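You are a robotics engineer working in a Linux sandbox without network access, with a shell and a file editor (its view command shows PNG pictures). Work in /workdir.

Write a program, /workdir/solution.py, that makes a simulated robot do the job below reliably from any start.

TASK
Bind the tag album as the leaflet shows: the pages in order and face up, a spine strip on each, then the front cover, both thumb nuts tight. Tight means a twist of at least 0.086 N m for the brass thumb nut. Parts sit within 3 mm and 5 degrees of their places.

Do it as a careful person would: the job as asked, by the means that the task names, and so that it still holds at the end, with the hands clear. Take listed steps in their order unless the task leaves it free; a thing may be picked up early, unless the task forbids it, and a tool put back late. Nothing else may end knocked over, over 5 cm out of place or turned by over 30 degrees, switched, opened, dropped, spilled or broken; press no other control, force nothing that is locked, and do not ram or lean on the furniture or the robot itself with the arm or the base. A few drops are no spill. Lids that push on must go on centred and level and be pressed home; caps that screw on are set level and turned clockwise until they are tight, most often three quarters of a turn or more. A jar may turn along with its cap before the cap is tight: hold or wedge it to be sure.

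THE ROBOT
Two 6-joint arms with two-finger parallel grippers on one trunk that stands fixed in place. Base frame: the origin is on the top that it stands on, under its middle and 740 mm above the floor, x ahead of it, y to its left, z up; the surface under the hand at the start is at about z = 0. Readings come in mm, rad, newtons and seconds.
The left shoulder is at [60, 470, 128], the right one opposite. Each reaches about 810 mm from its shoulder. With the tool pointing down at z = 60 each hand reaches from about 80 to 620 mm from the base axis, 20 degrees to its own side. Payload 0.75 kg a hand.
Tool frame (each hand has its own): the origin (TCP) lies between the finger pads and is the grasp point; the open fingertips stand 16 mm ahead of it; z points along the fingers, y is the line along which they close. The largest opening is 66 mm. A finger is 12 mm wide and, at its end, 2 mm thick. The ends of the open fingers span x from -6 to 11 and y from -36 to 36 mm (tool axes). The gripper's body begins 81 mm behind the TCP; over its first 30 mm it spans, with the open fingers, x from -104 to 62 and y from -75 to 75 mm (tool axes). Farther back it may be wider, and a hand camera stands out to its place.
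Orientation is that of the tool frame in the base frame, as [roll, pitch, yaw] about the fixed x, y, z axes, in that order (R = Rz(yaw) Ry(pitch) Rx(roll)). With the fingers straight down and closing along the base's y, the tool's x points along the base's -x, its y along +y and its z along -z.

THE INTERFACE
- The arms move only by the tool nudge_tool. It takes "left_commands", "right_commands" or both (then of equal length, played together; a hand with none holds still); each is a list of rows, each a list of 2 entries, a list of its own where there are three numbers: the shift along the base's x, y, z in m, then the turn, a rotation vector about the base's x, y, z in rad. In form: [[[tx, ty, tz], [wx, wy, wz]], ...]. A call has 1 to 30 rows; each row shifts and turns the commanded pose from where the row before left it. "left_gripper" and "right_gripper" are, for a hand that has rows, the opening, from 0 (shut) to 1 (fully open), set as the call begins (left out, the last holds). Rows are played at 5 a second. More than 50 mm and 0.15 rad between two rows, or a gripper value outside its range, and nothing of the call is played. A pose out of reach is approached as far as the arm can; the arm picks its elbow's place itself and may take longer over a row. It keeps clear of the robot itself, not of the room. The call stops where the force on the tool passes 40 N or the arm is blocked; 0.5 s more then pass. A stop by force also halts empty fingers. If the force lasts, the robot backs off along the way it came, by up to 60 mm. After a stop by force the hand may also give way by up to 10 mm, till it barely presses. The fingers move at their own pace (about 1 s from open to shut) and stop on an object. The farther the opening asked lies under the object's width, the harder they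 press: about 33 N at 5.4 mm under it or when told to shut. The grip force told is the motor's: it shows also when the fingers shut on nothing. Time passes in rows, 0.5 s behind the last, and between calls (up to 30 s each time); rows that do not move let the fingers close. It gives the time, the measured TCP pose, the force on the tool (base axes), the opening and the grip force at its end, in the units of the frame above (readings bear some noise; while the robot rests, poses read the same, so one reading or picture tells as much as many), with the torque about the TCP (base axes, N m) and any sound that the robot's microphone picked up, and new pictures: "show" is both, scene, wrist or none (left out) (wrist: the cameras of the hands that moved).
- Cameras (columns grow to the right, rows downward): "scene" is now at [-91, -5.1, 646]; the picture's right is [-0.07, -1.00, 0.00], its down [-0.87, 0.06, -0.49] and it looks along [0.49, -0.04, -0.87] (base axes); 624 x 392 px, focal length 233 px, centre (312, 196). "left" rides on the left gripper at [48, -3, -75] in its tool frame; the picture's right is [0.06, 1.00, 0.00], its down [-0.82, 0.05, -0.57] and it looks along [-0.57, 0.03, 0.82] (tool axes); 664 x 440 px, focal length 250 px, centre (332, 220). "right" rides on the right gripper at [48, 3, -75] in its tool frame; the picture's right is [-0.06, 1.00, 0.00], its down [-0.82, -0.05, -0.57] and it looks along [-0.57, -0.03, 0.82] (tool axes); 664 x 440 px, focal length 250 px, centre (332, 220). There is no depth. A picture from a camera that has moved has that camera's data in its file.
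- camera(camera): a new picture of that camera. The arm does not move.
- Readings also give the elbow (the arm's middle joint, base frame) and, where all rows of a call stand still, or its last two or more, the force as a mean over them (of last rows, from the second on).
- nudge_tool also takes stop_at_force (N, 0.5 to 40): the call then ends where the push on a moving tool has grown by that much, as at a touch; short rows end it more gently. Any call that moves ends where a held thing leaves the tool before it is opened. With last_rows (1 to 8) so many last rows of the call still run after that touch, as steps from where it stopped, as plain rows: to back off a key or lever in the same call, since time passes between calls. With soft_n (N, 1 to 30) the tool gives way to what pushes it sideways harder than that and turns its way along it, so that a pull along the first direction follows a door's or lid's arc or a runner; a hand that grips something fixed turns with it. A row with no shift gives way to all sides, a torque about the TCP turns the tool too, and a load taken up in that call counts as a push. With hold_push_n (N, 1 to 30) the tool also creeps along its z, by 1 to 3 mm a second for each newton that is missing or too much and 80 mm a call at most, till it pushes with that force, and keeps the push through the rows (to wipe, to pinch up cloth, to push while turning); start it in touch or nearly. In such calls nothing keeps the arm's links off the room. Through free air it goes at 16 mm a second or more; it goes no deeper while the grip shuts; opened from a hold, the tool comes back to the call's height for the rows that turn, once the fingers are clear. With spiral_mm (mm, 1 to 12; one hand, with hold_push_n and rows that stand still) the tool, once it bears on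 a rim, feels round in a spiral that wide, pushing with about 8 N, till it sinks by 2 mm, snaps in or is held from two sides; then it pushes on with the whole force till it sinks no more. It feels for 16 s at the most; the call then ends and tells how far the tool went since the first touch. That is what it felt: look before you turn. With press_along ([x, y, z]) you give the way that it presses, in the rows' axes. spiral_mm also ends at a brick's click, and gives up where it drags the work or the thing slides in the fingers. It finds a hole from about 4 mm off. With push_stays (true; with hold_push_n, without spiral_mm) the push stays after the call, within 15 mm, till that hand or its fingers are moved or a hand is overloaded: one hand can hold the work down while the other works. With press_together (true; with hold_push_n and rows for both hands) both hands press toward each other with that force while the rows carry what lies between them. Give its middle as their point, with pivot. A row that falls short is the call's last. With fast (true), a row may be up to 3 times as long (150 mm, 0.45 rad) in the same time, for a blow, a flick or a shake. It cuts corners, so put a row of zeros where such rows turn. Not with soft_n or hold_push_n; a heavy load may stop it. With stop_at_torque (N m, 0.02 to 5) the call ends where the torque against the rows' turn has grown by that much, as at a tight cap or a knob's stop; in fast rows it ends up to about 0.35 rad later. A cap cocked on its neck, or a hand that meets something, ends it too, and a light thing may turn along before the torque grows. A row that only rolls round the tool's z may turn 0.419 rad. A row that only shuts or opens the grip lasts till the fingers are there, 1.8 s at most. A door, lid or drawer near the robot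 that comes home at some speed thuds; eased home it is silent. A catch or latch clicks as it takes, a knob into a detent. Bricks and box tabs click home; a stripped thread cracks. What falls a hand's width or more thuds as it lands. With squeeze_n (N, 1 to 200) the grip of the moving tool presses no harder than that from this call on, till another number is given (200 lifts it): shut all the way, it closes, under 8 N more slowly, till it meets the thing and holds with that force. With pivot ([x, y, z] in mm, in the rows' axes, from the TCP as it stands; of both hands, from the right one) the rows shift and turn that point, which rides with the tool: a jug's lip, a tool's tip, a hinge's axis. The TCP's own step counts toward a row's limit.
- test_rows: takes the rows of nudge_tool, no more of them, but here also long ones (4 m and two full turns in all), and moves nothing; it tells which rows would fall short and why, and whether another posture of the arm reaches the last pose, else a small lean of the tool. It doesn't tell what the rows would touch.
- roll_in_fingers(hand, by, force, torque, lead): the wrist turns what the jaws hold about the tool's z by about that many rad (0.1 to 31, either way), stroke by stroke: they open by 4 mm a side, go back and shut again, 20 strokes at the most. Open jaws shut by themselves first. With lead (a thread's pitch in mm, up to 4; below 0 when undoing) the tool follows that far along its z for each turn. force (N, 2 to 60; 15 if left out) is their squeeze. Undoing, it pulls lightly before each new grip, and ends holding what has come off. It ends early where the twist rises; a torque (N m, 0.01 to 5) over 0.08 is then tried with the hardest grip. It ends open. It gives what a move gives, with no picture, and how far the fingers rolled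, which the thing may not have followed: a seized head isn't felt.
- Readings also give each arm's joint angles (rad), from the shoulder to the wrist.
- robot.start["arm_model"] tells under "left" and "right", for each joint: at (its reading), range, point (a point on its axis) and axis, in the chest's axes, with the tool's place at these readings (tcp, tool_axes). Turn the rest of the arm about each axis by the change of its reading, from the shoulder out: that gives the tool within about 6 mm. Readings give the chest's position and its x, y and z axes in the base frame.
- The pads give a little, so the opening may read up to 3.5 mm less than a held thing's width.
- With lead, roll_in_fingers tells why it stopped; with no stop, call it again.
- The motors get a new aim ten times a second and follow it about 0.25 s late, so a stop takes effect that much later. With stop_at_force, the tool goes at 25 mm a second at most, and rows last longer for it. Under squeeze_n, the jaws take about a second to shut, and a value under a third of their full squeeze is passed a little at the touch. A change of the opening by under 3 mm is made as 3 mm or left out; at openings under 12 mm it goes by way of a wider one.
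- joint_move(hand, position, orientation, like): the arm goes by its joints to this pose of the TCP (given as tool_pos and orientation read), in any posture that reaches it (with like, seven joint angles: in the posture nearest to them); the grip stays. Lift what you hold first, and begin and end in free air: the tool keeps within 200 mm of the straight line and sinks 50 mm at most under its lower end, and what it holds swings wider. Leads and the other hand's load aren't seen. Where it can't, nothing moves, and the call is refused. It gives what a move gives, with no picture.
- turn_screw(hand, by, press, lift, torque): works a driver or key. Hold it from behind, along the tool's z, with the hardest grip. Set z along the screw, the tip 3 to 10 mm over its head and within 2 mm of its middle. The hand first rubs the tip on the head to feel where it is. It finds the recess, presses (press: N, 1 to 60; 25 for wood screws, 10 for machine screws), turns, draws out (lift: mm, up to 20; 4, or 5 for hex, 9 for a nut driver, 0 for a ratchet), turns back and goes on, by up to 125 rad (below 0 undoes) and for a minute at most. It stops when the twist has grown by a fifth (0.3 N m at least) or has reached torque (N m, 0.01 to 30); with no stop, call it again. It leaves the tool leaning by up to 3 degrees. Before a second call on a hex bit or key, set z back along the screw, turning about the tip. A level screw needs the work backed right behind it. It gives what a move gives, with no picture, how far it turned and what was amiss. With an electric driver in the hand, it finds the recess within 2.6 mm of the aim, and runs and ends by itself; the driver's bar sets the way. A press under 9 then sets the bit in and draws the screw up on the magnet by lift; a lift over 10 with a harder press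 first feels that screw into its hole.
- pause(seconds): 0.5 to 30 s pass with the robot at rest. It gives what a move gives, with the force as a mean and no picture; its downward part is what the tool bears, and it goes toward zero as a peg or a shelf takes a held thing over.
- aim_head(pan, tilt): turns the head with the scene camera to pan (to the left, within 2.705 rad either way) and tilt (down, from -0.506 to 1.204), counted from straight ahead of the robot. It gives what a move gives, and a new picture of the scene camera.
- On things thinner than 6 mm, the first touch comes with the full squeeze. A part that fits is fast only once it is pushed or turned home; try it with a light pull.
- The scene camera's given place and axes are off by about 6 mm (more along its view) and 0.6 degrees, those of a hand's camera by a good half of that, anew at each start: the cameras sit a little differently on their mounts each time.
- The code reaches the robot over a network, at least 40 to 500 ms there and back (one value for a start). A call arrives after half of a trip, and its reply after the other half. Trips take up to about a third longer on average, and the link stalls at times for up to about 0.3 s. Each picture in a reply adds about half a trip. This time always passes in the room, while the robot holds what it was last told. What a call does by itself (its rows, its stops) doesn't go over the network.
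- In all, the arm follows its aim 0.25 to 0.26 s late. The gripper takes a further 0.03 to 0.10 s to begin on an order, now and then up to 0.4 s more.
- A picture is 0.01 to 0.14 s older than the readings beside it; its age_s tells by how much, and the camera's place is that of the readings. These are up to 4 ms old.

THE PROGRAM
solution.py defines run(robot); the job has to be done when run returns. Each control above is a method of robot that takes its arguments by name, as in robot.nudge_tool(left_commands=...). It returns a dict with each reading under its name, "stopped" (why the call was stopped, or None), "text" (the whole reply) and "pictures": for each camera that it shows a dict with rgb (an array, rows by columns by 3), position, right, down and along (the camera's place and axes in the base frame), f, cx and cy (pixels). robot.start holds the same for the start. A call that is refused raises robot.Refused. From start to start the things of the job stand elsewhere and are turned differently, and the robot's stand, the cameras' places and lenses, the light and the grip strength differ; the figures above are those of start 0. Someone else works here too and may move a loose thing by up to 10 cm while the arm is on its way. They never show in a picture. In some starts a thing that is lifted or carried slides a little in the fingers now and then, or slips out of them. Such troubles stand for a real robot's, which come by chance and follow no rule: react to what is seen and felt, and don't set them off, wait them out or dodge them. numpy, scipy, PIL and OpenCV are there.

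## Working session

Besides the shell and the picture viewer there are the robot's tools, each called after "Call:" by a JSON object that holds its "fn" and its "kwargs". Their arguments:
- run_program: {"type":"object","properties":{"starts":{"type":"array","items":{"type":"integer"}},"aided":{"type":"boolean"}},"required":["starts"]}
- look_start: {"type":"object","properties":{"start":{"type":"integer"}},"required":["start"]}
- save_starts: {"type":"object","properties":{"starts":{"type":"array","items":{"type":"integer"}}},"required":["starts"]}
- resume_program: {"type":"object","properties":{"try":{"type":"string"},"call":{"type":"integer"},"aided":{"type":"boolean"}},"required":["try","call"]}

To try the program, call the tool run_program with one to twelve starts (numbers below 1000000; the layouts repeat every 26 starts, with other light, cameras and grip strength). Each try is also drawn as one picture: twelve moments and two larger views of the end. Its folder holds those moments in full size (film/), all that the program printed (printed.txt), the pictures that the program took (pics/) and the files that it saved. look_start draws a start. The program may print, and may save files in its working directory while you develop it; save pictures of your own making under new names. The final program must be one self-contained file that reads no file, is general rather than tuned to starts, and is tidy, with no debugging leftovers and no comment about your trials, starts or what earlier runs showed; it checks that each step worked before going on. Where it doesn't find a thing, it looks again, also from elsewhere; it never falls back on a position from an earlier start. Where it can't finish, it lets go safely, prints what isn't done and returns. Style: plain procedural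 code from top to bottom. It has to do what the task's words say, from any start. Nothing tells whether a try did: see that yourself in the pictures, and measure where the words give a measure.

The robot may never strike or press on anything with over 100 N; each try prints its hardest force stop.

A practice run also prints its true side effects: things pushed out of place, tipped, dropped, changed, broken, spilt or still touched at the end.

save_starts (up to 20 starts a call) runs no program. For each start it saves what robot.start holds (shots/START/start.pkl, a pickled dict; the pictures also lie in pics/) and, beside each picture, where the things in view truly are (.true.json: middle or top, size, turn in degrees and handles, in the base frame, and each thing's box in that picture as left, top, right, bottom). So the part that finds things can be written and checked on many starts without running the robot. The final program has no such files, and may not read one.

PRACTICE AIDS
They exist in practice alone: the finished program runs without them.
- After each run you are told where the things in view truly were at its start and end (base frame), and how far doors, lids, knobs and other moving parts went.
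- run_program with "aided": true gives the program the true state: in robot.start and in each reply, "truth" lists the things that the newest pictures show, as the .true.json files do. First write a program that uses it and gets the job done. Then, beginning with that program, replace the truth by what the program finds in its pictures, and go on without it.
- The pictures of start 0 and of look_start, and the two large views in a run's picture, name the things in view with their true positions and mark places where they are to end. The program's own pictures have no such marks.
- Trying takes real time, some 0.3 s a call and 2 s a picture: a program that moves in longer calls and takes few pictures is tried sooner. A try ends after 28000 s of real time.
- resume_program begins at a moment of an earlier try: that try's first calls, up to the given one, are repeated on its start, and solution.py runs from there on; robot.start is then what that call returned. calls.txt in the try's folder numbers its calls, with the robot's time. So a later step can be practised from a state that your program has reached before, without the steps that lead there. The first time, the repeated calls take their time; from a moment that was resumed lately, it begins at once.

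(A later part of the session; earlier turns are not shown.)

```bash
cd /workdir && cat mk.sh && wc -l src/*.py && cat src/a_head.py src/b_arm.py
```

```text
#!/bin/bash
# mk.sh [extra]: development build; mk.sh final: the clean file
cd /workdir
if [ "$1" = final ]; then cat src/a_head.py src/b_arm.py src/c_eye.py src/d_job.py > solution.py
else cat src/a_head.py src/b_arm.py src/c_eye.py src/d_job.py src/z_dev.py $1 > solution.py; fi
python3 -c "import ast;ast.parse(open('/workdir/solution.py').read())"
  121 src/a_head.py
  207 src/b_arm.py
  309 src/c_eye.py
  603 src/d_job.py
   35 src/e1.py
   74 src/e2.py
   56 src/e2lib.py
   76 src/e3.py
   51 src/e4.py
    6 src/e5.py
   21 src/t_id.py
   34 src/t_motion.py
  110 src/z_dev.py
 1703 total
"""Binds the tag album: pages and spine strips onto the posts, then the cover and both thumb nuts.

Lengths are in mm and angles in rad. Poses are 4 x 4 matrices. A part's frame lies in the middle
of its top face, x along it, y towards its spine, z up. The album's frame is that of its back.
"""
from types import SimpleNamespace

import cv2
import numpy as np
from scipy.optimize import least_squares
from scipy.spatial.transform import Rotation

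DEG = np.pi / 180

# The robot
JOINTS = [0, 1, 3, 4, 5, 6]
FRICTION = np.array([0.004, 0.012, 0.005, 0.0025, 0.0, 0.005])  # how far each joint trails its aim
FULL_OPENING = 66.0
FINGERTIP = 16.0
PAD_MIDDLE = 3.0
TIPS = np.array((PAD_MIDDLE, 0, FINGERTIP))
CAMERA_TURN = {"left": (-28.08, -26.44, 83.57), "right": (-26.86, -28.55, 90.16)}  # degrees
FINGER = np.array([(14.36, 13.13, -10), (9.18, 1.97, 15.66), (7.4, 0.13, 15.44), (-0.59, 0.19, 15.66),
                   (-22.3, 6.16, -45)])  # a shut finger's outline as the hand's camera sees it

# The album, as the leaflet shows it
ORDER = ["teal page", "strip", "cream page", "strip", "red page", "strip", "blue page", "strip", "cover"]
POSTS = np.array([(-42.0, 17.0), (42.0, 17.0)])
POST_RADIUS = 2.5
FLAT_RADIUS = 1.55
POST_HEIGHT = 36.0
BACK_TOP = 9.0
RAIL_TOP = 14.0
BOARD_TOP = 6.0
LAYER = 3.0
COVER_TOP = LAYER * len(ORDER)
NUT_HEIGHT = 13.0
NUT_SINKS = 3.7  # how far a nut slips onto its post before the thread takes
NUT_TRAVEL = 4.8  # how far it is then screwed down to the cover
PITCH = 0.8
TIGHT = 0.16  # N m: well over the 0.086 asked for, because the wrist feels a twist only roughly

# Bounds of log(red / green), log(blue / green), their sum and log(green), each less that of the table
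COLOURS = {
    "teal": ((-1.2, -0.16, -9, -0.9), (-0.25, 0.14, 9, 0.4)),
    "cream": ((-0.15, -0.1, -9, 0.0), (0.05, 0.25, 9, 2.0)),
    "red": ((0.42, -0.25, -9, -1.4), (1.3, 0.08, 9, 0.1)),
    "blue": ((-0.7, 0.22, -9, -1.2), (-0.17, 0.7, 9, 0.2)),
    "brown": ((0.18, -0.33, 0.03, -1.8), (0.42, -0.02, 9, -0.6)),
    "black": ((-0.15, -0.08, -9, -3.0), (0.1, 0.3, 9, -1.1)),
    "brass": ((-0.05, -3.0, -9, -1.0), (0.6, -0.55, 9, 1.0)),
}

job = SimpleNamespace()


class Trouble(Exception):
    """A step could not be finished."""


# ---------------------------------------------------------------- poses

def frame(position=(0, 0, 0), turn=(0, 0, 0)):
    pose = np.eye(4)
    pose[:3, :3] = cv2.Rodrigues(np.array(turn, float))[0]
    pose[:3, 3] = position
    return pose


def shift(x=0.0, y=0.0, z=0.0):
    return frame((x, y, z))


def lying(x, y, z, yaw):
    return frame((x, y, z), (0, 0, yaw))


def pointing_down(x, y, z, yaw):
    return lying(x, y, z, yaw) @ frame(turn=(0, np.pi, 0))


def spin(angle):
    return frame(turn=(0, 0, angle))


def yaw_of(pose):
    return np.arctan2(pose[1, 0], pose[0, 0])


def tilt_of(pose):
    return np.arccos(np.clip(pose[2, 2], -1, 1))


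def levelled(pose):
    return lying(*pose[:3, 3], yaw_of(pose))


def wrap(angle):
    return (angle + np.pi) % (2 * np.pi) - np.pi


def inverse(pose):
    return np.linalg.inv(pose)


def carry(pose, points):
    return np.asarray(points, float) @ pose[:3, :3].T + pose[:3, 3]


def length(vectors):
    return np.linalg.norm(vectors, axis=-1)


def gap(goal, pose):
    """The shift and the turn, in the outer frame's axes, that lead from pose to goal."""
    turn = Rotation.from_matrix(goal[:3, :3] @ pose[:3, :3].T).as_rotvec()
    return np.r_[goal[:3, 3] - pose[:3, 3], turn]


def apart(pose, other):
    return length(pose[:2, 3] - other[:2, 3])


# ---------------------------------------------------------------- arms

def make_arm(name, start):
    model = start["arm_model"][name]
    side = 1 if name == "left" else -1
    chest = np.array(start["chest position"], float)
    axes = np.array(model["axis"], float)[JOINTS]
    arm = SimpleNamespace(
        name=name, side=side, at=np.array(model["at"])[JOINTS], axes=axes / length(axes)[:, None],
        home=frame(model["tcp"] + chest, Rotation.from_matrix(np.transpose(model["tool_axes"])).as_rotvec()),
        points=np.array(model["point"])[JOINTS] + chest, limits=np.array(model["range"])[JOINTS],
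        mount=frame((48, -3 * side, -75), np.array(CAMERA_TURN[name]) * DEG), table_tone=np.zeros(4),
        offsets=np.zeros(6), sag=np.zeros(6), lean=np.zeros(6), load=None, upright=None)
    read_arm(arm, start)
    arm.aim = arm.q
    return arm


def chain(arm, q):
    """The tool's pose and its Jacobian at these joint angles."""
    pose, axes, points = np.eye(4), [], []
    for axis, point, angle in zip(arm.axes, arm.points, q - arm.at):
        axes.append(pose[:3, :3] @ axis)
        points.append(carry(pose, point))
        link = frame(turn=axis * angle)
        link[:3, 3] = point - link[:3, :3] @ point
        pose = pose @ link
    pose = pose @ arm.home
    return pose, np.vstack([np.cross(axes, pose[:3, 3] - np.array(points)).T, np.transpose(axes)])


def solve(arm, goal, q):
    """The joint angles near q that give this tool pose."""
    for _ in range(60):
        pose, jacobian = chain(arm, q)
        step = np.linalg.lstsq(jacobian, gap(goal, pose), rcond=1e-7)[0]
        q = q + step / max(1, np.abs(step).max() / 0.3)
        if np.abs(step).max() < 1e-5:
            break
    return q


def joints_for(arm, goal):
    """The joint readings at which the tool truly has this pose, or None if it is out of reach."""
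    q = solve(arm, goal, arm.q + arm.offsets)
    missed = np.abs(gap(goal, chain(arm, q)[0])).max() > 0.05
    q = q - arm.offsets
    q[5] = wrap(q[5])
    cramped = length(goal[:2, 3] - arm.points[0, :2]) < 180
    if missed or cramped or np.any(q < arm.limits[:, 0] + 0.04) or np.any(q > arm.limits[:, 1] - 0.04):
        return None
    return q


def tool(arm):
    return chain(arm, arm.q + arm.offsets)[0]


def read_arm(arm, reply):
    told = frame(reply[arm.name + "_tool_pos"],
                 Rotation.from_euler("xyz", reply[arm.name + "_orientation"]).as_rotvec())
    arm.q = solve(arm, told, np.array(reply[arm.name + "_joint angles"])[JOINTS])
    arm.opening = reply[arm.name + "_grip_width"]


def note(reply):
    job.reply = reply
    for arm in job.arms:
        read_arm(arm, reply)
    return reply


def play(arm, aims, **options):
    """Sends joint aims as rows. Tells why the motion was stopped, if it was."""
    for first in range(0, len(aims), 30):
        part = aims[first:first + 30]
        poses = [chain(arm, q)[0] for q in [arm.aim] + part]
        steps = [gap(after, before) for before, after in zip(poses, poses[1:])]
        rows = [[(step[:3] / 1000).tolist(), step[3:].tolist()] for step in steps]
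        reply = note(job.robot.nudge_tool(**{arm.name + "_commands": rows}, **options))
        arm.aim = part[-1]
        if reply["stopped"]:
            for each in job.arms:
                each.aim = each.q
            return reply["stopped"]
    return None


def move(arm, aims, **options):
    stopped = play(arm, aims + aims[-1:], **options)
    if stopped:
        raise Trouble(f"the {arm.name} arm was stopped: {stopped}")
    if np.abs(arm.aim - arm.q).max() > 0.13:
        swing(arm, tool(arm), arm.q)
        raise Trouble(f"the {arm.name} arm fell short")


def plan(arm, goals, pace):
    """Joint readings along straight lines through the goals, easing in and out of each."""
    path, start = [], arm.q
    for goal in goals:
        end = joints_for(arm, goal)
        if end is None:
            raise Trouble(f"the {arm.name} hand cannot reach {goal[:3, 3].round()}")
        origin = chain(arm, start + arm.offsets)[0][:3, 3]
        rows = max(length(goal[:3, 3] - origin) / pace, np.abs(end - start).sum() / 0.2,
                   abs(end[5] - start[5]) / 0.085)
        count = int(np.ceil(1.3 * rows)) + 1
        speed = np.minimum(1, np.minimum(np.arange(1, count + 1), np.arange(count, 0, -1)) / (1 + count / 5))
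        for share in np.cumsum(speed) / speed.sum():
            q = start + share * (end - start) + arm.offsets
            pose = chain(arm, q)[0]
            pose[:3, 3] = origin + share * (goal[:3, 3] - origin)
            path.append(solve(arm, pose, q) - arm.offsets)
        start = end
    return path


def go(arm, *goals, pace=35, **options):
    """Moves through the goals, with each joint's aim led ahead by its friction."""
    aims, turned, last = [], arm.q, arm.q
    moved = np.zeros(6, bool)
    for q in plan(arm, goals, pace):
        way = np.sign(q - last)
        arm.lean = np.where(np.abs(q - turned) > 0.002, way, arm.lean)
        turned = np.where(way == arm.lean, q, turned)
        moved |= np.abs(q - arm.q) > 0.02
        aims.append(q + arm.sag + arm.lean * FRICTION)
        last = q
    move(arm, aims, **options)
    arm.sag = np.where(moved, arm.aim - arm.q - arm.lean * FRICTION, arm.sag)


def miss_at(arm, goal, point):
    """How far a point of the tool is from where it is to be."""
    pose = tool(arm)
    return np.r_[carry(goal, point) - carry(pose, point), gap(goal, pose)[3:]]


def step_down(arm, miss, point, drop, within):
    """One step of a descent. The wrist makes up for errors too small to move the big joints for."""
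    pose, jacobian = chain(arm, arm.q + arm.offsets)
    jacobian[:3] += np.cross(jacobian[3:].T, pose[:3, :3] @ point).T
    levers = np.maximum(length(jacobian[:3].T), 45)
    fix = np.linalg.solve(jacobian, miss * (1, 1, 0, 1, 1, 1))
    large = np.abs(fix) * levers > 2.5
    fix[:3] *= (large[0], large[1:3].any(), large[1:3].any())
    flat = [0, 1, 5]
    fix[3:] = np.linalg.solve(jacobian[flat, 3:], miss[flat] - jacobian[flat, :3] @ fix[:3])
    fix[[3, 5]] *= (np.abs(fix) * levers > 0.7 * within)[[3, 5]]
    step = 0.6 * fix + np.linalg.solve(jacobian, (0, 0, -drop, 0, 0, 0))
    lean = np.where(np.abs(step) * levers > 0.15, np.sign(step), arm.lean)
    aim = arm.aim + step + (lean - arm.lean) * FRICTION
    arm.lean = lean
    rows = int(max(drop / 4, np.abs(aim - arm.aim).sum() / 0.1)) + 1
    move(arm, list(np.linspace(arm.aim, aim, rows + 1)[1:]))


def descend(arm, goal, point=(0, 0, 0), within=1.0, gate=7.0):
    """Comes steadily down on the goal, lined up from the gate's height on. Tells whether it got there."""
    waits, owed, touching = 0, 0.0, arm.aim
    while owed < 9:
        miss = miss_at(arm, goal, point)
        height = -miss[2]
        if height < 0.7:
            return True
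        drop = np.clip(0.7 * (height - gate), min(2.2, height + 0.3), 12)
        if max(length(miss[:2]), abs(miss[5]) * 45) > within and abs(height - gate) < 2.5 and waits < 7:
            drop, waits = 0.3, waits + 1
        step_down(arm, miss, point, drop, within)
        owed = max(0, owed + drop - height - miss_at(arm, goal, point)[2])
        touching = arm.aim if owed < 3 else touching
    move(arm, [(arm.aim + touching) / 2, touching])
    return False


def swing(arm, goal, like):
    """Goes to a pose by the joints, in the posture nearest to like."""
    q = solve(arm, goal, like) - arm.offsets
    pose = chain(arm, q)[0]
    reply = note(job.robot.joint_move(hand=arm.name, position=pose[:3, 3].tolist(), like=np.insert(q, 2, 0).tolist(),
                                      orientation=Rotation.from_matrix(pose[:3, :3]).as_euler("xyz").tolist()))
    arm.aim, arm.sag, arm.lean = arm.q if reply["stopped"] else q, np.zeros(6), np.zeros(6)
    if reply["stopped"]:
        raise Trouble(f"the {arm.name} arm was stopped: {reply['stopped']}")


def relax(arm):
    """Takes the lead for friction off the joints' aims, so that nothing drags the hand one way."""
    aim, arm.lean = arm.aim - arm.lean * FRICTION, np.zeros(6)
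    move(arm, [aim])


def circling(arm, centre, angle):
    """Joint aims that turn the tool about the upright line through a point."""
    pose, start = tool(arm), arm.q + arm.offsets
    aims, q = [], start
    for turn in np.linspace(0, angle, int(abs(angle) / 0.14) + 2)[1:]:
        q = solve(arm, frame(centre) @ spin(turn) @ frame(-centre) @ pose, q)
        aims.append(arm.aim + q - start)
    return aims


def set_grip(arm, opening, squeeze=200):
    play(arm, [arm.aim] * 7, squeeze_n=squeeze, **{arm.name + "_gripper": min(1.0, opening / FULL_OPENING)})
```

```bash
cd /workdir && cat src/c_eye.py
```

```text
# ---------------------------------------------------------------- shapes

def circle(centre, radius, count=20):
    angles = np.arange(count) * 2 * np.pi / count
    return np.array(centre) + radius * np.c_[np.cos(angles), np.sin(angles)]


def rectangle(long, wide):
    return np.array([(-1, -1), (1, -1), (1, 1), (-1, 1)]) * (long / 2, wide / 2)


def gear(teeth=12, tip=12.55, root=9.5, half=1.4):
    tooth = [(root, -half, 0), (tip, -half, 0), (tip, half, 0), (root, half, 0)]
    return np.vstack([carry(spin(2 * np.pi * (k + 0.5) / teeth), tooth)[:, :2] for k in range(teeth)])


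def make_shape(outline, holes, thickness, colour, lies_on, symmetry):
    """An upright prism, with a map of the distance to its edge (below 0 inside, 5 cells a mm)."""
    rings = [np.array(outline, float)] + [hole[::-1] for hole in holes]
    solid = np.zeros((901, 901), np.uint8)
    cv2.fillPoly(solid, [np.int32(np.round((ring * 5 + 450) * 16)) for ring in rings], 1, shift=4)
    depth = (cv2.distanceTransform(1 - solid, cv2.DIST_L2, 5) - cv2.distanceTransform(solid, cv2.DIST_L2, 5)) / 5
    points, along = [], []
    for ring in rings:
        for start, end in zip(ring, np.roll(ring, -1, axis=0)):
            count = max(1, int(length(end - start) / (1.3 if colour == "brass" else 2.2)))
            points += [start + (end - start) * (k + 0.5) / count for k in range(count)]
            along += [(end - start) / length(end - start)] * count
    return SimpleNamespace(points=np.pad(points, ((0, 0), (0, 1))), along=np.pad(along, ((0, 0), (0, 1))),
                           depth=depth, thickness=thickness, colour=colour, top=lies_on + thickness,
                           size=np.ptp(rings[0], axis=0), symmetry=symmetry)


def make_shapes():
    tag = [(-56, -27), (65, -27), (65, 27), (-56, 27), (-65, 18), (-65, -18)]
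    holes = [circle(post, 3) for post in POSTS]
    shapes = {colour + " page": make_shape(tag, holes, LAYER, colour, RAIL_TOP, 1)
              for colour in ("teal", "cream", "red", "blue")}
    shapes["cover"] = make_shape(tag, holes, LAYER, "brown", RAIL_TOP, 1)
    shapes["strip"] = make_shape(rectangle(112, 16), [hole - (0, 17) for hole in holes], LAYER, "black", RAIL_TOP, 2)
    shapes["back"] = make_shape(rectangle(130, 54), [], BACK_TOP, "brown", 0, 2)
    shapes["nut"] = make_shape(gear(), [circle((0, 0), 2.25)], NUT_HEIGHT, "brass", BOARD_TOP, 12)
    return shapes


def depth_in(shape, points):
    cells = np.clip(np.round(points[..., :2] * 5 + 450), 0, 900).astype(int)
    return shape.depth[cells[..., 1], cells[..., 0]]


def shape_edges(shape, eye):
    """Points on a shape's silhouette from this eye, with the directions along it and out of it."""
    outward = np.cross(shape.along, (0, 0, 1))
    facing = ((eye - shape.points) * outward).sum(axis=1) > 0
    points = shape.points - np.outer(facing, (0, 0, shape.thickness))
    rays = (eye - points) / (eye - points)[:, 2:]
    through = np.where(facing, 1, -1)[:, None] * shape.thickness * rays
    free = np.all([depth_in(shape, points + share * through) > -0.25 for share in (0.2, 0.4, 0.7, 1)], axis=0)
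    return points[free], shape.along[free], outward[free]


def post_edges(post, eye):
    """The silhouette of a post's threaded end, followed by the rim of the flat on top of it."""
    towards = eye[:2] - post
    bearing = np.arctan2(towards[1], towards[0])
    half = np.arccos(min(1, POST_RADIUS / length(towards)))
    chamfer = POST_RADIUS - FLAT_RADIUS
    spots = [(angle, POST_RADIUS, chamfer, False) for angle in np.linspace(half, 2 * np.pi - half, 12)]
    spots += [(angle, POST_RADIUS, below, True) for angle in (-half, half) for below in np.linspace(2, 7, 6)]
    spots += [(angle, FLAT_RADIUS, 0, False) for angle in np.arange(12) * 30 * DEG]
    angle, radius, below, upright = np.array(spots, float).T
    outward = np.c_[np.cos(bearing + angle), np.sin(bearing + angle), np.zeros(len(spots))]
    points = np.r_[post, POST_HEIGHT] + radius[:, None] * outward - np.outer(below, (0, 0, 1))
    return points, np.where(upright[:, None] > 0, (0, 0, 1), np.cross((0, 0, 1), outward)), outward


def finger_edges(opening):
    points, along, outward = [], [], []
    for side in (-1, 1):
        corners = (FINGER + (0, opening / 2, 0)) * (1, side, 1)
        for k, count, out in ((0, 14, (1, 0, 0)), (2, 5, (0, -side, 0)), (3, 20, (0, -side, 0))):
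            edge = corners[k + 1] - corners[k]
            points += [corners[k] + share * edge for share in np.linspace(0.13, 0.87, count)]
            along += [edge / length(edge)] * count
            outward += [out] * count
    return np.array(points), np.array(along), np.array(outward, float)


# ---------------------------------------------------------------- pictures

def make_view(picture, pose, table_tone):
    rgb = np.float32(picture["rgb"])
    red, green, blue = cv2.split(np.log(cv2.GaussianBlur(rgb, (0, 0), 0.6) + 8))
    tone = np.dstack([red - green, blue - green, red + blue - 2 * green, green])
    clear = np.zeros(rgb.shape[:2], np.float32)
    clear[3:-3, 3:-3] = 1
    return SimpleNamespace(rgb=rgb, tone=tone - np.float32(table_tone), clear=clear, pose=pose, f=picture["f"],
                           centre=np.array([picture["cx"], picture["cy"]]) - 0.5)


def project(view, points):
    local = carry(inverse(view.pose), points)
    return local[..., :2] / np.maximum(local[..., 2:], 1) * view.f + view.centre


def sample(image, pixels):
    return cv2.remap(image, np.float32(pixels), None, cv2.INTER_LINEAR)


def plane(centre, reach, height, cell):
    x, y = np.meshgrid(np.arange(-reach[0], reach[0] + 0.1, cell), np.arange(-reach[1], reach[1] + 0.1, cell))
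    return np.dstack([x + centre[0], y + centre[1], np.full(x.shape, height)])


def bare_table_tone(view):
    """The colour of the table just in front of the trunk."""
    pixels = project(view, plane((140, 0), (50, 130), 0, 4))
    return np.median(sample(view.tone, pixels)[sample(view.clear, pixels) > 0.99], axis=0)


def scene_view():
    picture = job.robot.camera(camera="scene")["pictures"]["scene"]
    axes = np.transpose([picture["right"], picture["down"], picture["along"]])
    view = make_view(picture, frame(picture["position"], Rotation.from_matrix(axes).as_rotvec()), np.zeros(4))
    view.tone -= bare_table_tone(view)
    return view


def hand_view(arm):
    play(arm, [arm.aim], show="wrist")
    view = make_view(job.reply["pictures"][arm.name], tool(arm) @ arm.mount, arm.table_tone)
    rows, columns = view.clear.shape
    for side, border in ((-1, 0), (1, columns)):
        corners = (FINGER + (0, arm.opening / 2, 0)) * (1, side, 1)
        corners[0] += 0.6 * (corners[0] - corners[1])
        pixels = project(view, carry(tool(arm), corners))
        rest = [(pixels[-1, 0], rows), (border, rows), (border, 198), (pixels[0, 0], 198)]
        outline = [np.int32(np.round(np.vstack([pixels, rest])))]
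        cv2.fillPoly(view.clear, outline, 0)
        cv2.polylines(view.clear, outline, True, 0, 9)
    return view


def likeness(view, colour):
    """How well each pixel fits a colour, from 0 to 1."""
    low, high = np.float32(COLOURS[colour])
    beyond = np.maximum(np.maximum(low - view.tone, view.tone - high), 0) / np.float32([0.05, 0.06, 0.05, 0.35])
    alike = np.exp(-0.5 * (beyond[..., :3] ** 2).sum(axis=2)) / (1 + beyond[..., 3] ** 2)
    if colour == "cream":  # it is much like the table, but brighter than what lies round it
        light = view.tone[..., 3] + view.tone[..., 1] / 2
        pale = view.clear * (light > -0.6)
        around = cv2.blur(light * pale, (151, 151)) / (cv2.blur(pale, (151, 151)) + 0.001)
        alike *= np.clip((light - around) / 0.15, 0, 1)
    return alike


def locate(view, shape, centre, reach, height, cell):
    """Level poses at which the picture shows a patch of this shape and colour, the best first."""
    half = np.ceil((length(shape.size) / 2 + 9) / cell) * cell
    grid = plane(centre, np.add(reach, half), height, cell)
    patch = sample(likeness(view, shape.colour) * view.clear, project(view, grid))
    yaws = np.arange(0, 2 * np.pi / max(2, shape.symmetry), 5 * DEG)
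    scores = []
    for yaw in yaws:
        depth = depth_in(shape, carry(spin(-yaw), plane((0, 0), (half, half), 0, cell)))
        inside, around = depth < -0.5, (depth > 2) & (depth < 9)
        scores.append(cv2.filter2D(patch, -1, np.float32(inside / inside.sum() - around / around.sum())))
    best = np.max(scores, axis=0) * np.all(np.abs(grid[..., :2] - centre) <= reach, axis=2)
    found, floor = [], best.max() / 3
    while best.max() > max(0.1, floor) and len(found) < 6:
        at = np.unravel_index(best.argmax(), best.shape)
        pose = lying(*grid[at], yaws[np.argmax([score[at] for score in scores])])
        found.append(pose)
        best[np.all(np.abs(carry(inverse(pose), grid)[..., :2]) < 0.9 * shape.size, axis=2)] = 0
    return found


def locate_bores(view, near, reach):
    """Poses in the plane of near at which the picture shows a dark spot in an evenly bright disc."""
    grid = plane((0, 0), (reach + 9, reach + 9), 0, 0.5)
    pixels = project(view, carry(near, grid))
    light, clear = sample(view.tone[..., 3], pixels), sample(view.clear, pixels)
    radius = length(plane((0, 0), (7, 7), 0, 0.5))
    bore, disc = np.float32(radius < 1.6), np.uint8((radius > 3.8) & (radius < 7))
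    depth = cv2.erode(light + 9 * (1 - clear), disc) - cv2.filter2D(light, -1, bore / bore.sum())
    depth *= (cv2.erode(clear, np.uint8(radius < 4)) > 0.99) & (length(grid) < reach)
    found = []
    while depth.max() > 0.25 and len(found) < 6:
        at = grid[np.unravel_index(depth.argmax(), depth.shape)]
        found.append(near @ shift(*at))
        depth[length(grid - at) < 12] = 0
    return found


def edge_pixels(view, pose, points, along, outward):
    """Where a model's edge points fall in the picture, and the directions out of the model there."""
    pixels = project(view, carry(pose, points))
    normals = (project(view, carry(pose, points + 0.1 * along)) - pixels)[:, ::-1] * (1, -1)
    away = ((project(view, carry(pose, points + 0.1 * outward)) - pixels) * normals).sum(axis=1)
    return pixels, normals * (np.where(away < 0, -1, 1) / np.maximum(length(normals), 1e-9))[:, None]


def find_edges(view, alike, pixels, normals, reach):
    """How far along each normal the colour ends, and how sharply."""
    steps = np.arange(-reach - 2, reach + 2.01, 0.25)
    lines = pixels[:, None] + normals[:, None] * steps[:, None]
    beside = 0.7 * (normals[:, ::-1] * (1, -1))[:, None]
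    colours = (sample(view.rgb, lines - beside) + sample(view.rgb, lines) + sample(view.rgb, lines + beside)) / 3
    alike, clear = sample(alike, lines), sample(view.clear, lines) > 0.99
    slope = length(colours[:, 11:-5] - colours[:, 5:-11])
    ending = np.clip(0.2 + alike[:, :-16] - alike[:, 16:], 0, 1)
    peak = np.pad((slope[:, 1:-1] >= slope[:, :-2]) & (slope[:, 1:-1] >= slope[:, 2:]), ((0, 0), (1, 1)))
    score = np.sqrt(slope) * ending * peak * clear[:, 8:-8] * np.exp(-(steps[8:-8] / reach) ** 2)
    rows, at = np.arange(len(pixels)), np.clip(score.argmax(axis=1), 1, score.shape[1] - 2)
    before, top, after = slope[rows, at - 1], slope[rows, at], slope[rows, at + 1]
    between = np.clip(0.5 * (before - after) / np.minimum(before - 2 * top + after, -1e-6), -1, 1)
    return steps[8:-8][at] + 0.25 * between, top * (score[rows, at] > 0)


def fit(view, guess, edges, colour, spread, reaches):
    """Moves a model onto the picture's edges. Gives its pose and the share of edges that agree.

    spread tells how far the guess may be off, in its own axes: x, y, z in mm, then in degrees.
    """
    alike, pose, share = likeness(view, colour) if colour else view.clear * 0, guess, 0.0
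    firmness = 1 / (np.array(spread) * (1, 1, 1, DEG, DEG, DEG)) ** 2
    for reach in reaches:
        points, along, outward = edges(carry(inverse(pose), view.pose[:3, 3]))
        pixels, normals = edge_pixels(view, pose, points, along, outward)
        shown = sample(view.clear, pixels[None])[0] > 0.99
        if shown.sum() < 12:
            return guess, 0.0
        points, pixels, normals = points[shown], pixels[shown], normals[shown]
        offsets, sharpness = find_edges(view, alike, pixels, normals, reach)
        targets = pixels + normals * offsets[:, None]
        scale = max(0.4, reach / 4)
        for _ in range(4):
            to_camera = inverse(view.pose) @ pose
            local = carry(to_camera, points)
            errors = ((targets - project(view, carry(pose, points))) * normals).sum(axis=1)
            rates = np.c_[normals, -(normals * local[:, :2]).sum(axis=1) / local[:, 2]] * view.f / local[:, 2:]
            rates = rates @ to_camera[:3, :3]
            rates = np.c_[rates, np.cross(points, rates)]
            weights = (sharpness > 9) / (scale ** 2 + errors ** 2) / 2
            strayed = gap(inverse(guess) @ pose, np.eye(4))
            change = np.linalg.solve(rates.T @ (rates * weights[:, None]) + np.diag(firmness),
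                                     rates.T @ (weights * errors) - firmness * strayed)
            pose = pose @ frame(change[:3], change[3:])
        share = np.mean((sharpness > 9) & (np.abs(errors) < 0.8))
    return pose, share


def fit_shape(view, shape, guess, spread, reaches):
    if shape.colour == "brass":  # it glares, so only the rim of its top face is to be trusted
        rim = shape.points, shape.along, np.cross(shape.along, (0, 0, 1))
        return fit(view, guess, lambda eye: rim, None, spread, reaches)
    return fit(view, guess, lambda eye: shape_edges(shape, eye), shape.colour, spread, reaches)


def has_colour(view, shape, pose):
    """Tells whether the top face of a plate in this pose has the colour that it should."""
    grid = plane((0, 0), shape.size / 2, 0, 2)
    pixels = project(view, carry(pose, grid))
    face = sample(view.clear, pixels) * (depth_in(shape, grid) < -2)
    return (sample(likeness(view, shape.colour), pixels) * face).sum() > 0.3 * face.sum()


def post_scores(view, brass, album, post, shifts):
    """How much the picture looks like a post's end at each shift from where it is expected."""
    pixels, normals = edge_pixels(view, album, *post_edges(post, carry(inverse(album), view.pose[:3, 3])))
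    tip = np.r_[post, POST_HEIGHT]
    moved = project(view, carry(album, tip + shifts)) - project(view, carry(album, tip))
    spots = pixels + moved.reshape(-1, 1, 2)
    clear = sample(view.clear, spots)
    slope = length(sample(view.rgb, spots + 0.6 * normals) - sample(view.rgb, spots - 0.6 * normals))
    flat = spots[:, 24:]
    around = np.sort(sample(view.rgb, flat + 1.5 * normals[24:])[..., 1], axis=1)[:, -2]
    glare = np.clip((sample(view.rgb, flat.mean(axis=1, keepdims=True))[:, 0, 1] - around) / 18, 0, 1)
    inside = sample(brass, spots - 1.1 * normals)
    inside[:, :12] = np.maximum(inside[:, :12], glare[:, None])
    ending = ((inside - sample(brass, spots + 1.8 * normals)) * clear)[:, :24].mean(axis=1)
    scores = ((np.sqrt(slope / 40) * clear).mean(axis=1) + 0.3 * glare) * np.clip(0.2 + 1.5 * ending, 0, 1)
    return scores.reshape(shifts.shape[:-1])


def fit_posts(view, album, reach, twist=1.0, bare=(0, 1)):
    """Moves the album's pose by up to reach so that it fits the bare posts. Tells how well each is seen.

    Highlights blur where the farther post ends, so its height is left free and it only tells the turn.
    """
    brass = likeness(view, "brass")
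    near = min(bare, key=lambda post: length(carry(album, (*POSTS[post], POST_HEIGHT)) - view.pose[:3, 3]))
    shifts = np.zeros((2, 3))
    for span in (reach, 0.25 + reach / 20):
        steps, scores = np.linspace(-span, span, 41), np.zeros((2, 41, 41))
        for post in bare:
            heights = [0] if post == near else np.linspace(-3, 2, 6)
            grid = np.stack(np.meshgrid(heights, steps, steps, indexing="ij"), axis=-1)[..., [1, 2, 0]]
            scores[post] = post_scores(view, brass, album, POSTS[post], grid + shifts[post]).max(axis=0)
        turn = (shifts[1, 1] + steps - shifts[0, 1] - steps[:, None]) / np.ptp(POSTS[:, 0]) / DEG
        doubt = ((steps[:, None, None] + shifts[0, 0]) / reach) ** 2 + (turn / twist) ** 2
        total = scores[0, :, :, None] + scores[1, :, None, :] - 0.03 * doubt
        x, one, two = np.unravel_index(total.argmax(), total.shape)
        shifts[:, :2] += steps[[[x, one], [x, two]]]
    middle = np.r_[POSTS.mean(axis=0), 0]
    moved = frame(middle + shifts.mean(axis=0), (0, 0, turn[one, two] * DEG)) @ frame(-middle)
    return album @ moved, scores[(0, 1), x, (one, two)]
```

```bash
cd /workdir && sed -n 1,330p src/d_job.py
```

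```text
# ---------------------------------------------------------------- finding things

def hide(view, shape, pose, height=0.0):
    """Takes the patch that a thing covers out of a picture."""
    corners = np.vstack([shape.points + (0, 0, height), shape.points - (0, 0, shape.thickness)])
    outline = cv2.convexHull(np.int32(np.round(project(view, carry(pose, corners)))))
    cv2.fillConvexPoly(view.clear, outline, 0)
    cv2.polylines(view.clear, [outline], True, 0, 3)


def measure(view, kind, rough, tilt=3):
    """The exact pose of a plate that lies about here, and how well it fits the picture."""
    shape, fits = job.shapes[kind], []
    for guess in [rough] if kind == "strip" else [rough, rough @ spin(np.pi)]:
        fits += [fit_shape(view, shape, guess, (8, 8, 10, tilt, tilt, 8), (14, 9, 6, 4, 3, 2, 2))]
        fits += [fit_shape(view, shape, guess @ shift(x), (8, 8, 2, 1, 1, 8), (6, 4, 3, 2, 2)) for x in (-6, 0, 6)]
    if kind == "back":
        fits = [(pose, min(share, fit_posts(view, pose, 4)[1].mean())) for pose, share in fits]
    pose, share = max(fits, key=lambda found: found[1])
    return pose, share * has_colour(view, shape, pose)


def measure_nut(view, rough, spread=(3, 3, 8, 3, 3, 8)):
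    fits = [fit_shape(view, job.shapes["nut"], rough @ spin(turn * DEG), spread, (3, 2, 2, 2)) for turn in (-10, 0, 10)]
    return max(fits, key=lambda found: found[1])


def recognise(view, kind, near, reach, tilt=3):
    """The pose of a part of this kind within reach of a place, or None."""
    if kind == "nut":
        roughs = sorted(locate_bores(view, near, reach), key=lambda rough: apart(rough, near))
    else:
        roughs = locate(view, job.shapes[kind], near[:2, 3], (reach, reach), near[2, 3], 2)
    for rough in roughs:
        pose, share = measure_nut(view, rough) if kind == "nut" else measure(view, kind, rough, tilt)
        if share > 0.68 and kind == "nut":
            tops = NUT_HEIGHT + np.array([0, BOARD_TOP, BACK_TOP + COVER_TOP])
            top = tops[np.abs(pose[2, 3] - 2 - tops).argmin()]
            if abs(pose[2, 3] - 2 - top) < 4:
                pose = measure_nut(view, lying(*pose[:2, 3], top, yaw_of(pose)), (3, 3, 0.1, 1, 1, 8))[0]
        if share > 0.68:
            return pose
    return None


def grasp(arm, kind):
    """The tool's pose on a part, in the part's frame, with the camera towards the arm's shoulder."""
    tips = {"back": -6.0, "nut": -11.0}.get(kind, -LAYER - 1.7)
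    return pointing_down(0, 0, tips + FINGERTIP, 0 if arm.side > 0 else np.pi) @ shift(x=-PAD_MIDDLE)


def handy(arm, kind, pose):
    """Of the poses that are alike for a part's outline, the one that suits the wrist best."""
    count = job.shapes[kind].symmetry
    poses = [pose @ spin(2 * np.pi * k / count) for k in range(count)]
    if kind == "back":
        return max(poses, key=lambda each: (each @ grasp(arm, kind))[:2, 0] @ (1, 0.45 * arm.side))
    return min(poses, key=lambda each: abs(wrap(yaw_of(each) + np.pi / 2)))


def travel(arm, goal, **options):
    """Goes to a pose by way of a height that clears the posts."""
    here = tool(arm)
    stops = []
    if apart(goal, here) > 35:
        stops += [shift(z=82 - here[2, 3]) @ here] if here[2, 3] < 72 else []
        stops += [shift(z=82 - goal[2, 3]) @ goal] if goal[2, 3] < 72 else []
    go(arm, *stops, goal, **options)


def parking(arm):
    return pointing_down(290, 470 * arm.side, 170, -arm.side * np.pi / 2)


def park(*arms):
    for arm in arms:
        if length(gap(parking(arm), tool(arm))[:3]) > 30:
            travel(arm, parking(arm))


def other(arm):
    return job.arms[arm is job.arms[0]]


def arm_for(place):
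    """The arm on that side of the table, with the other one out of its way."""
    arm = job.arms[0 if place[1, 3] > 0 else 1]
    park(other(arm))
    return arm


def viewpoint(arm, kind, pose):
    above = max(55, 95 - pose[2, 3] - grasp(arm, kind)[2, 3])
    return levelled(pose) @ grasp(arm, kind) @ shift(job.shapes[kind].size[0] / 6.5, 0, -above)


def look_from(arm, pose):
    travel(arm, pose, **{arm.name + "_gripper": 1.0})
    if arm.opening < FULL_OPENING - 1:
        set_grip(arm, FULL_OPENING)
    return hand_view(arm)


def survey(kind, top):
    """Places where the head's camera sees something like this part."""
    park(*job.arms)
    view = scene_view()
    if job.album is not None and kind not in ["back"] + ORDER[:job.bound:2]:
        hide(view, job.shapes["back"], job.album, 30)
    places = locate(view, job.shapes[kind], (260, 0), (180, 540), top, 3)
    return [lying(min(place[0, 3], 400), place[1, 3], top, -np.pi / 2) for place in places]


def sweep(kind, top):
    """Places all over the table, to be looked at with the hands' cameras."""
    spots = (170, 40), (170, 170), (200, 300), (270, 430), (360, 430), (340, 300), (340, 170), (340, 40)
    return [lying(x, y * side, top, -np.pi / 2) for side in (-1, 1) for x, y in spots]


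def inspect(arm, kind, place):
    """Looks for a part round a place, and once more from straight above it if it lies elsewhere."""
    for _ in range(3):
        above = viewpoint(arm, kind, handy(arm, kind, place))
        if joints_for(arm, above) is None:
            return None
        view = look_from(arm, above)
        for post in job.screwed:
            hide(view, job.shapes["nut"], nut_place(post))
        pose = recognise(view, kind, place, 130)
        if pose is None:
            return None
        turned = abs(wrap(yaw_of(handy(arm, kind, pose)) - yaw_of(handy(arm, kind, place))))
        if apart(pose, place) < 16 and (turned < 15 * DEG or kind == "nut"):
            break
        place = pose
    return pose


def find(kind, top=None):
    """A part of this kind, its top at about this height, and the arm to take it with."""
    for places in (lambda kind, top: job.places.get(kind, []), survey, sweep):
        for place in places(kind, top or job.shapes[kind].top):
            arm = arm_for(place)
            pose = inspect(arm, kind, place)
            if pose is not None:
                job.places[kind] = [pose]
                return arm, pose
    raise Trouble(f"the {kind} is not to be seen")


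# ---------------------------------------------------------------- calibration

def check_camera(arm):
    """Over the bare table: learns its colour, and from the fingers where the camera truly sits."""
    view = look_from(arm, pointing_down(170, 70 * arm.side, 140, -arm.side * np.pi / 2))
    arm.table_tone = bare_table_tone(view)
    view.tone -= arm.table_tone
    view.rgb = np.minimum(view.rgb, 110)
    view.clear[3:-3, 3:-3] = 1
    pose, share = fit(view, tool(arm), lambda eye: finger_edges(arm.opening), "black", (3, 3, 3, 0.15, 0.15, 0.15),
                      (20, 14, 10, 7, 5, 3, 2, 2))
    if share > 0.5:
        arm.mount = inverse(pose) @ view.pose


def fit_offsets():
    """Finds the joints' offsets that make all sightings of the back agree and show it flat on the table."""
    def errors(offsets):
        result = [offsets / (4 * DEG)]
        for group in job.sightings:
            poses = [chain(arm, q + offsets.reshape(2, 6)[(arm.side < 0) * 1])[0] @ seen for arm, q, seen in group]
            flat = np.array([(*pose[:2, 3] / 0.4, yaw_of(inverse(poses[0]) @ pose) / (0.25 * DEG)) for pose in poses])
            result += [(flat - flat.mean(axis=0)).ravel()]
            result += [(*pose[2, :2] / (0.4 * DEG), (pose[2, 3] - BACK_TOP) / 0.6) for pose in poses]
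            result += [(pose - chain(arm, q)[0] @ seen)[:2, 3] / 40 for pose, (arm, q, seen) in zip(poses, group)]
        return np.concatenate(result)

    start = np.concatenate([arm.offsets for arm in job.arms])
    offsets = least_squares(errors, start, loss="soft_l1", x_scale=0.01).x
    for arm, part in zip(job.arms, offsets.reshape(2, 6)):
        arm.offsets = part


def calibrate(arm, place, group):
    """Looks at the back from several sides. Gives its pose, or None if it isn't there."""
    looks = 0
    for x, y, z in ((15, 0, 60), (0, 45, 30), (0, -45, 30), (25, 0, 110), (0, 0, 0)):
        above = viewpoint(arm, "back", handy(arm, "back", place)) @ shift(x, y, -z)
        if joints_for(arm, above) is None:
            continue
        pose = recognise(look_from(arm, above), "back", place, 130 if looks == 0 else 25, tilt=6)
        if pose is None:
            if looks == 0:
                return None
            continue
        seen = inverse(tool(arm)) @ pose
        if not group:
            job.sightings.append(group)
        group.append((arm, arm.q, seen))
        fit_offsets()
        place, looks = levelled(tool(arm) @ seen), looks + 1
    return place if looks > 2 else None


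# ---------------------------------------------------------------- taking and letting go

def holding(arm):
    return arm.load is not None and abs(arm.opening - job.shapes[arm.load.kind].size[1] + 1) < 4


def pick(arm, kind, pose):
    """Takes a part and lifts it. Gives its pose in the tool's frame."""
    pose = levelled(pose) if tilt_of(pose) < 3 * DEG else pose
    goal = pose @ grasp(arm, kind)
    opening = min(FULL_OPENING, job.shapes[kind].size[1] + 15)
    go(arm, shift(z=24) @ goal, pace=15, **{arm.name + "_gripper": opening / FULL_OPENING})
    descend(arm, goal, within=0.5 if kind == "nut" else 1.2)
    set_grip(arm, 0, squeeze=18)
    held = inverse(tool(arm)) @ pose
    arm.load = SimpleNamespace(kind=kind, source=goal)
    if holding(arm):
        go(arm, shift(z=max(35, 82 - goal[2, 3])) @ goal, pace=15)
    if not holding(arm):
        raise Trouble(f"the {kind} is not in the hand")
    turn = yaw_of(held)  # the jaws have centred the part and turned it along them
    return shift(y=-held[1, 3]) @ spin(np.round(turn / np.pi) * np.pi - turn) @ held


def look_in_hand(arm, kind, held):
    """Measures how a part sits in the fingers. Gives that and the picture, with the part hidden."""
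    shape = job.shapes[kind]
    view = hand_view(arm)
    if kind == "nut":
        rough = (locate_bores(view, tool(arm) @ held, 8) + [tool(arm) @ held])[0]
        pose, share = measure_nut(view, rough, (3, 1, 1, 3, 5, 8))
    else:
        pose, share = fit_shape(view, shape, tool(arm) @ held, (4, 1, 3, 3, 5, 2), (12, 8, 5, 3, 2, 2))
    if share < 0.4 or not holding(arm):
        raise Trouble(f"the {kind} is not seen in the hand")
    hide(view, shape, pose)
    return inverse(tool(arm)) @ pose, view


def release(arm):
    set_grip(arm, arm.opening + 10.5)
    arm.load = None
    go(arm, shift(z=max(20, 82 - tool(arm)[2, 3])) @ tool(arm), pace=12)


def clear_hands():
    """Sets what a hand still holds down where it was taken, lets go and parks both arms."""
    for arm in job.arms:
        if holding(arm):
            travel(arm, shift(z=25) @ arm.load.source)
            descend(arm, arm.load.source, within=2, gate=0)
        if arm.upright is None and tool(arm)[2, 3] < 90:
            release(arm)
        arm.load = None
    park(*[arm for arm in job.arms if arm.upright is None])
    for arm in job.arms:
        if arm.upright is not None:
            stop_holding(arm)


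# ---------------------------------------------------------------- the album's place

def work_spot():
    return lying(155, 0, BACK_TOP, -np.pi / 2)


def seat(kind, level):
    """Where a plate lies when it is bound, in the album's frame."""
    return shift(0, POSTS[0, 1] if kind == "strip" else 0, LAYER * (level + 1))


def holes_of(kind, pose):
    """Where the two holes in the top face of a plate are."""
    return carry(pose @ inverse(seat(kind, -1)), np.c_[POSTS, (0, 0)])


def fetch_album(arm, pose):
    """Carries the album's back, with whatever is on it, to where both arms reach it."""
    facing = handy(arm, "back", pose)
    goal = work_spot() @ inverse(pick(arm, "back", facing) @ inverse(facing) @ pose)
    halfway = shift(210 - goal[0, 3], -goal[1, 3], 82 - goal[2, 3]) @ goal
    go(arm, halfway, shift(z=25) @ goal)
    descend(arm, goal, within=3, gate=0)
    release(arm)


def set_up_album():
    """Calibrates both arms and sets the album's back down between them."""
    for arm in job.arms:
        swing(arm, tool(arm), arm.q)
        park(arm)
    for arm in job.arms:
        check_camera(arm)
        park(arm)
    arm, pose = find("back")
    pose = calibrate(arm, pose, [])
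    if pose is None:
        raise Trouble("the album's back is not to be seen")
    fetch_album(arm, pose)
    pose, group = work_spot(), []
    for each in (arm, other(arm)):
        park(other(each))
        pose = calibrate(each, pose, group)
        if pose is None:
            raise Trouble("the album's back is not to be seen")
    job.album = pose


def posts_seen(seen):
    return seen.min() > 0.3 and seen.max() > 0.7


def look_at_album(arm):
    """Brings the album's pose up to date. Gives the picture and the pose in it, or None if it is not there."""
    park(other(arm))
    view = look_from(arm, viewpoint(arm, "cover", job.album @ shift(0, 8, 20)))
    if job.bound < len(ORDER):
        album, seen = fit_posts(view, job.album, 6, twist=2)
        found = posts_seen(seen)
    else:
        cover = seat("cover", job.bound - 1)
        pose, share = fit_shape(view, job.shapes["cover"], job.album @ cover, (6, 6, 1, 1, 1, 4), (14, 9, 6, 4, 3, 2))
        album, found = pose @ inverse(cover), share > 0.55
    if not found:
```

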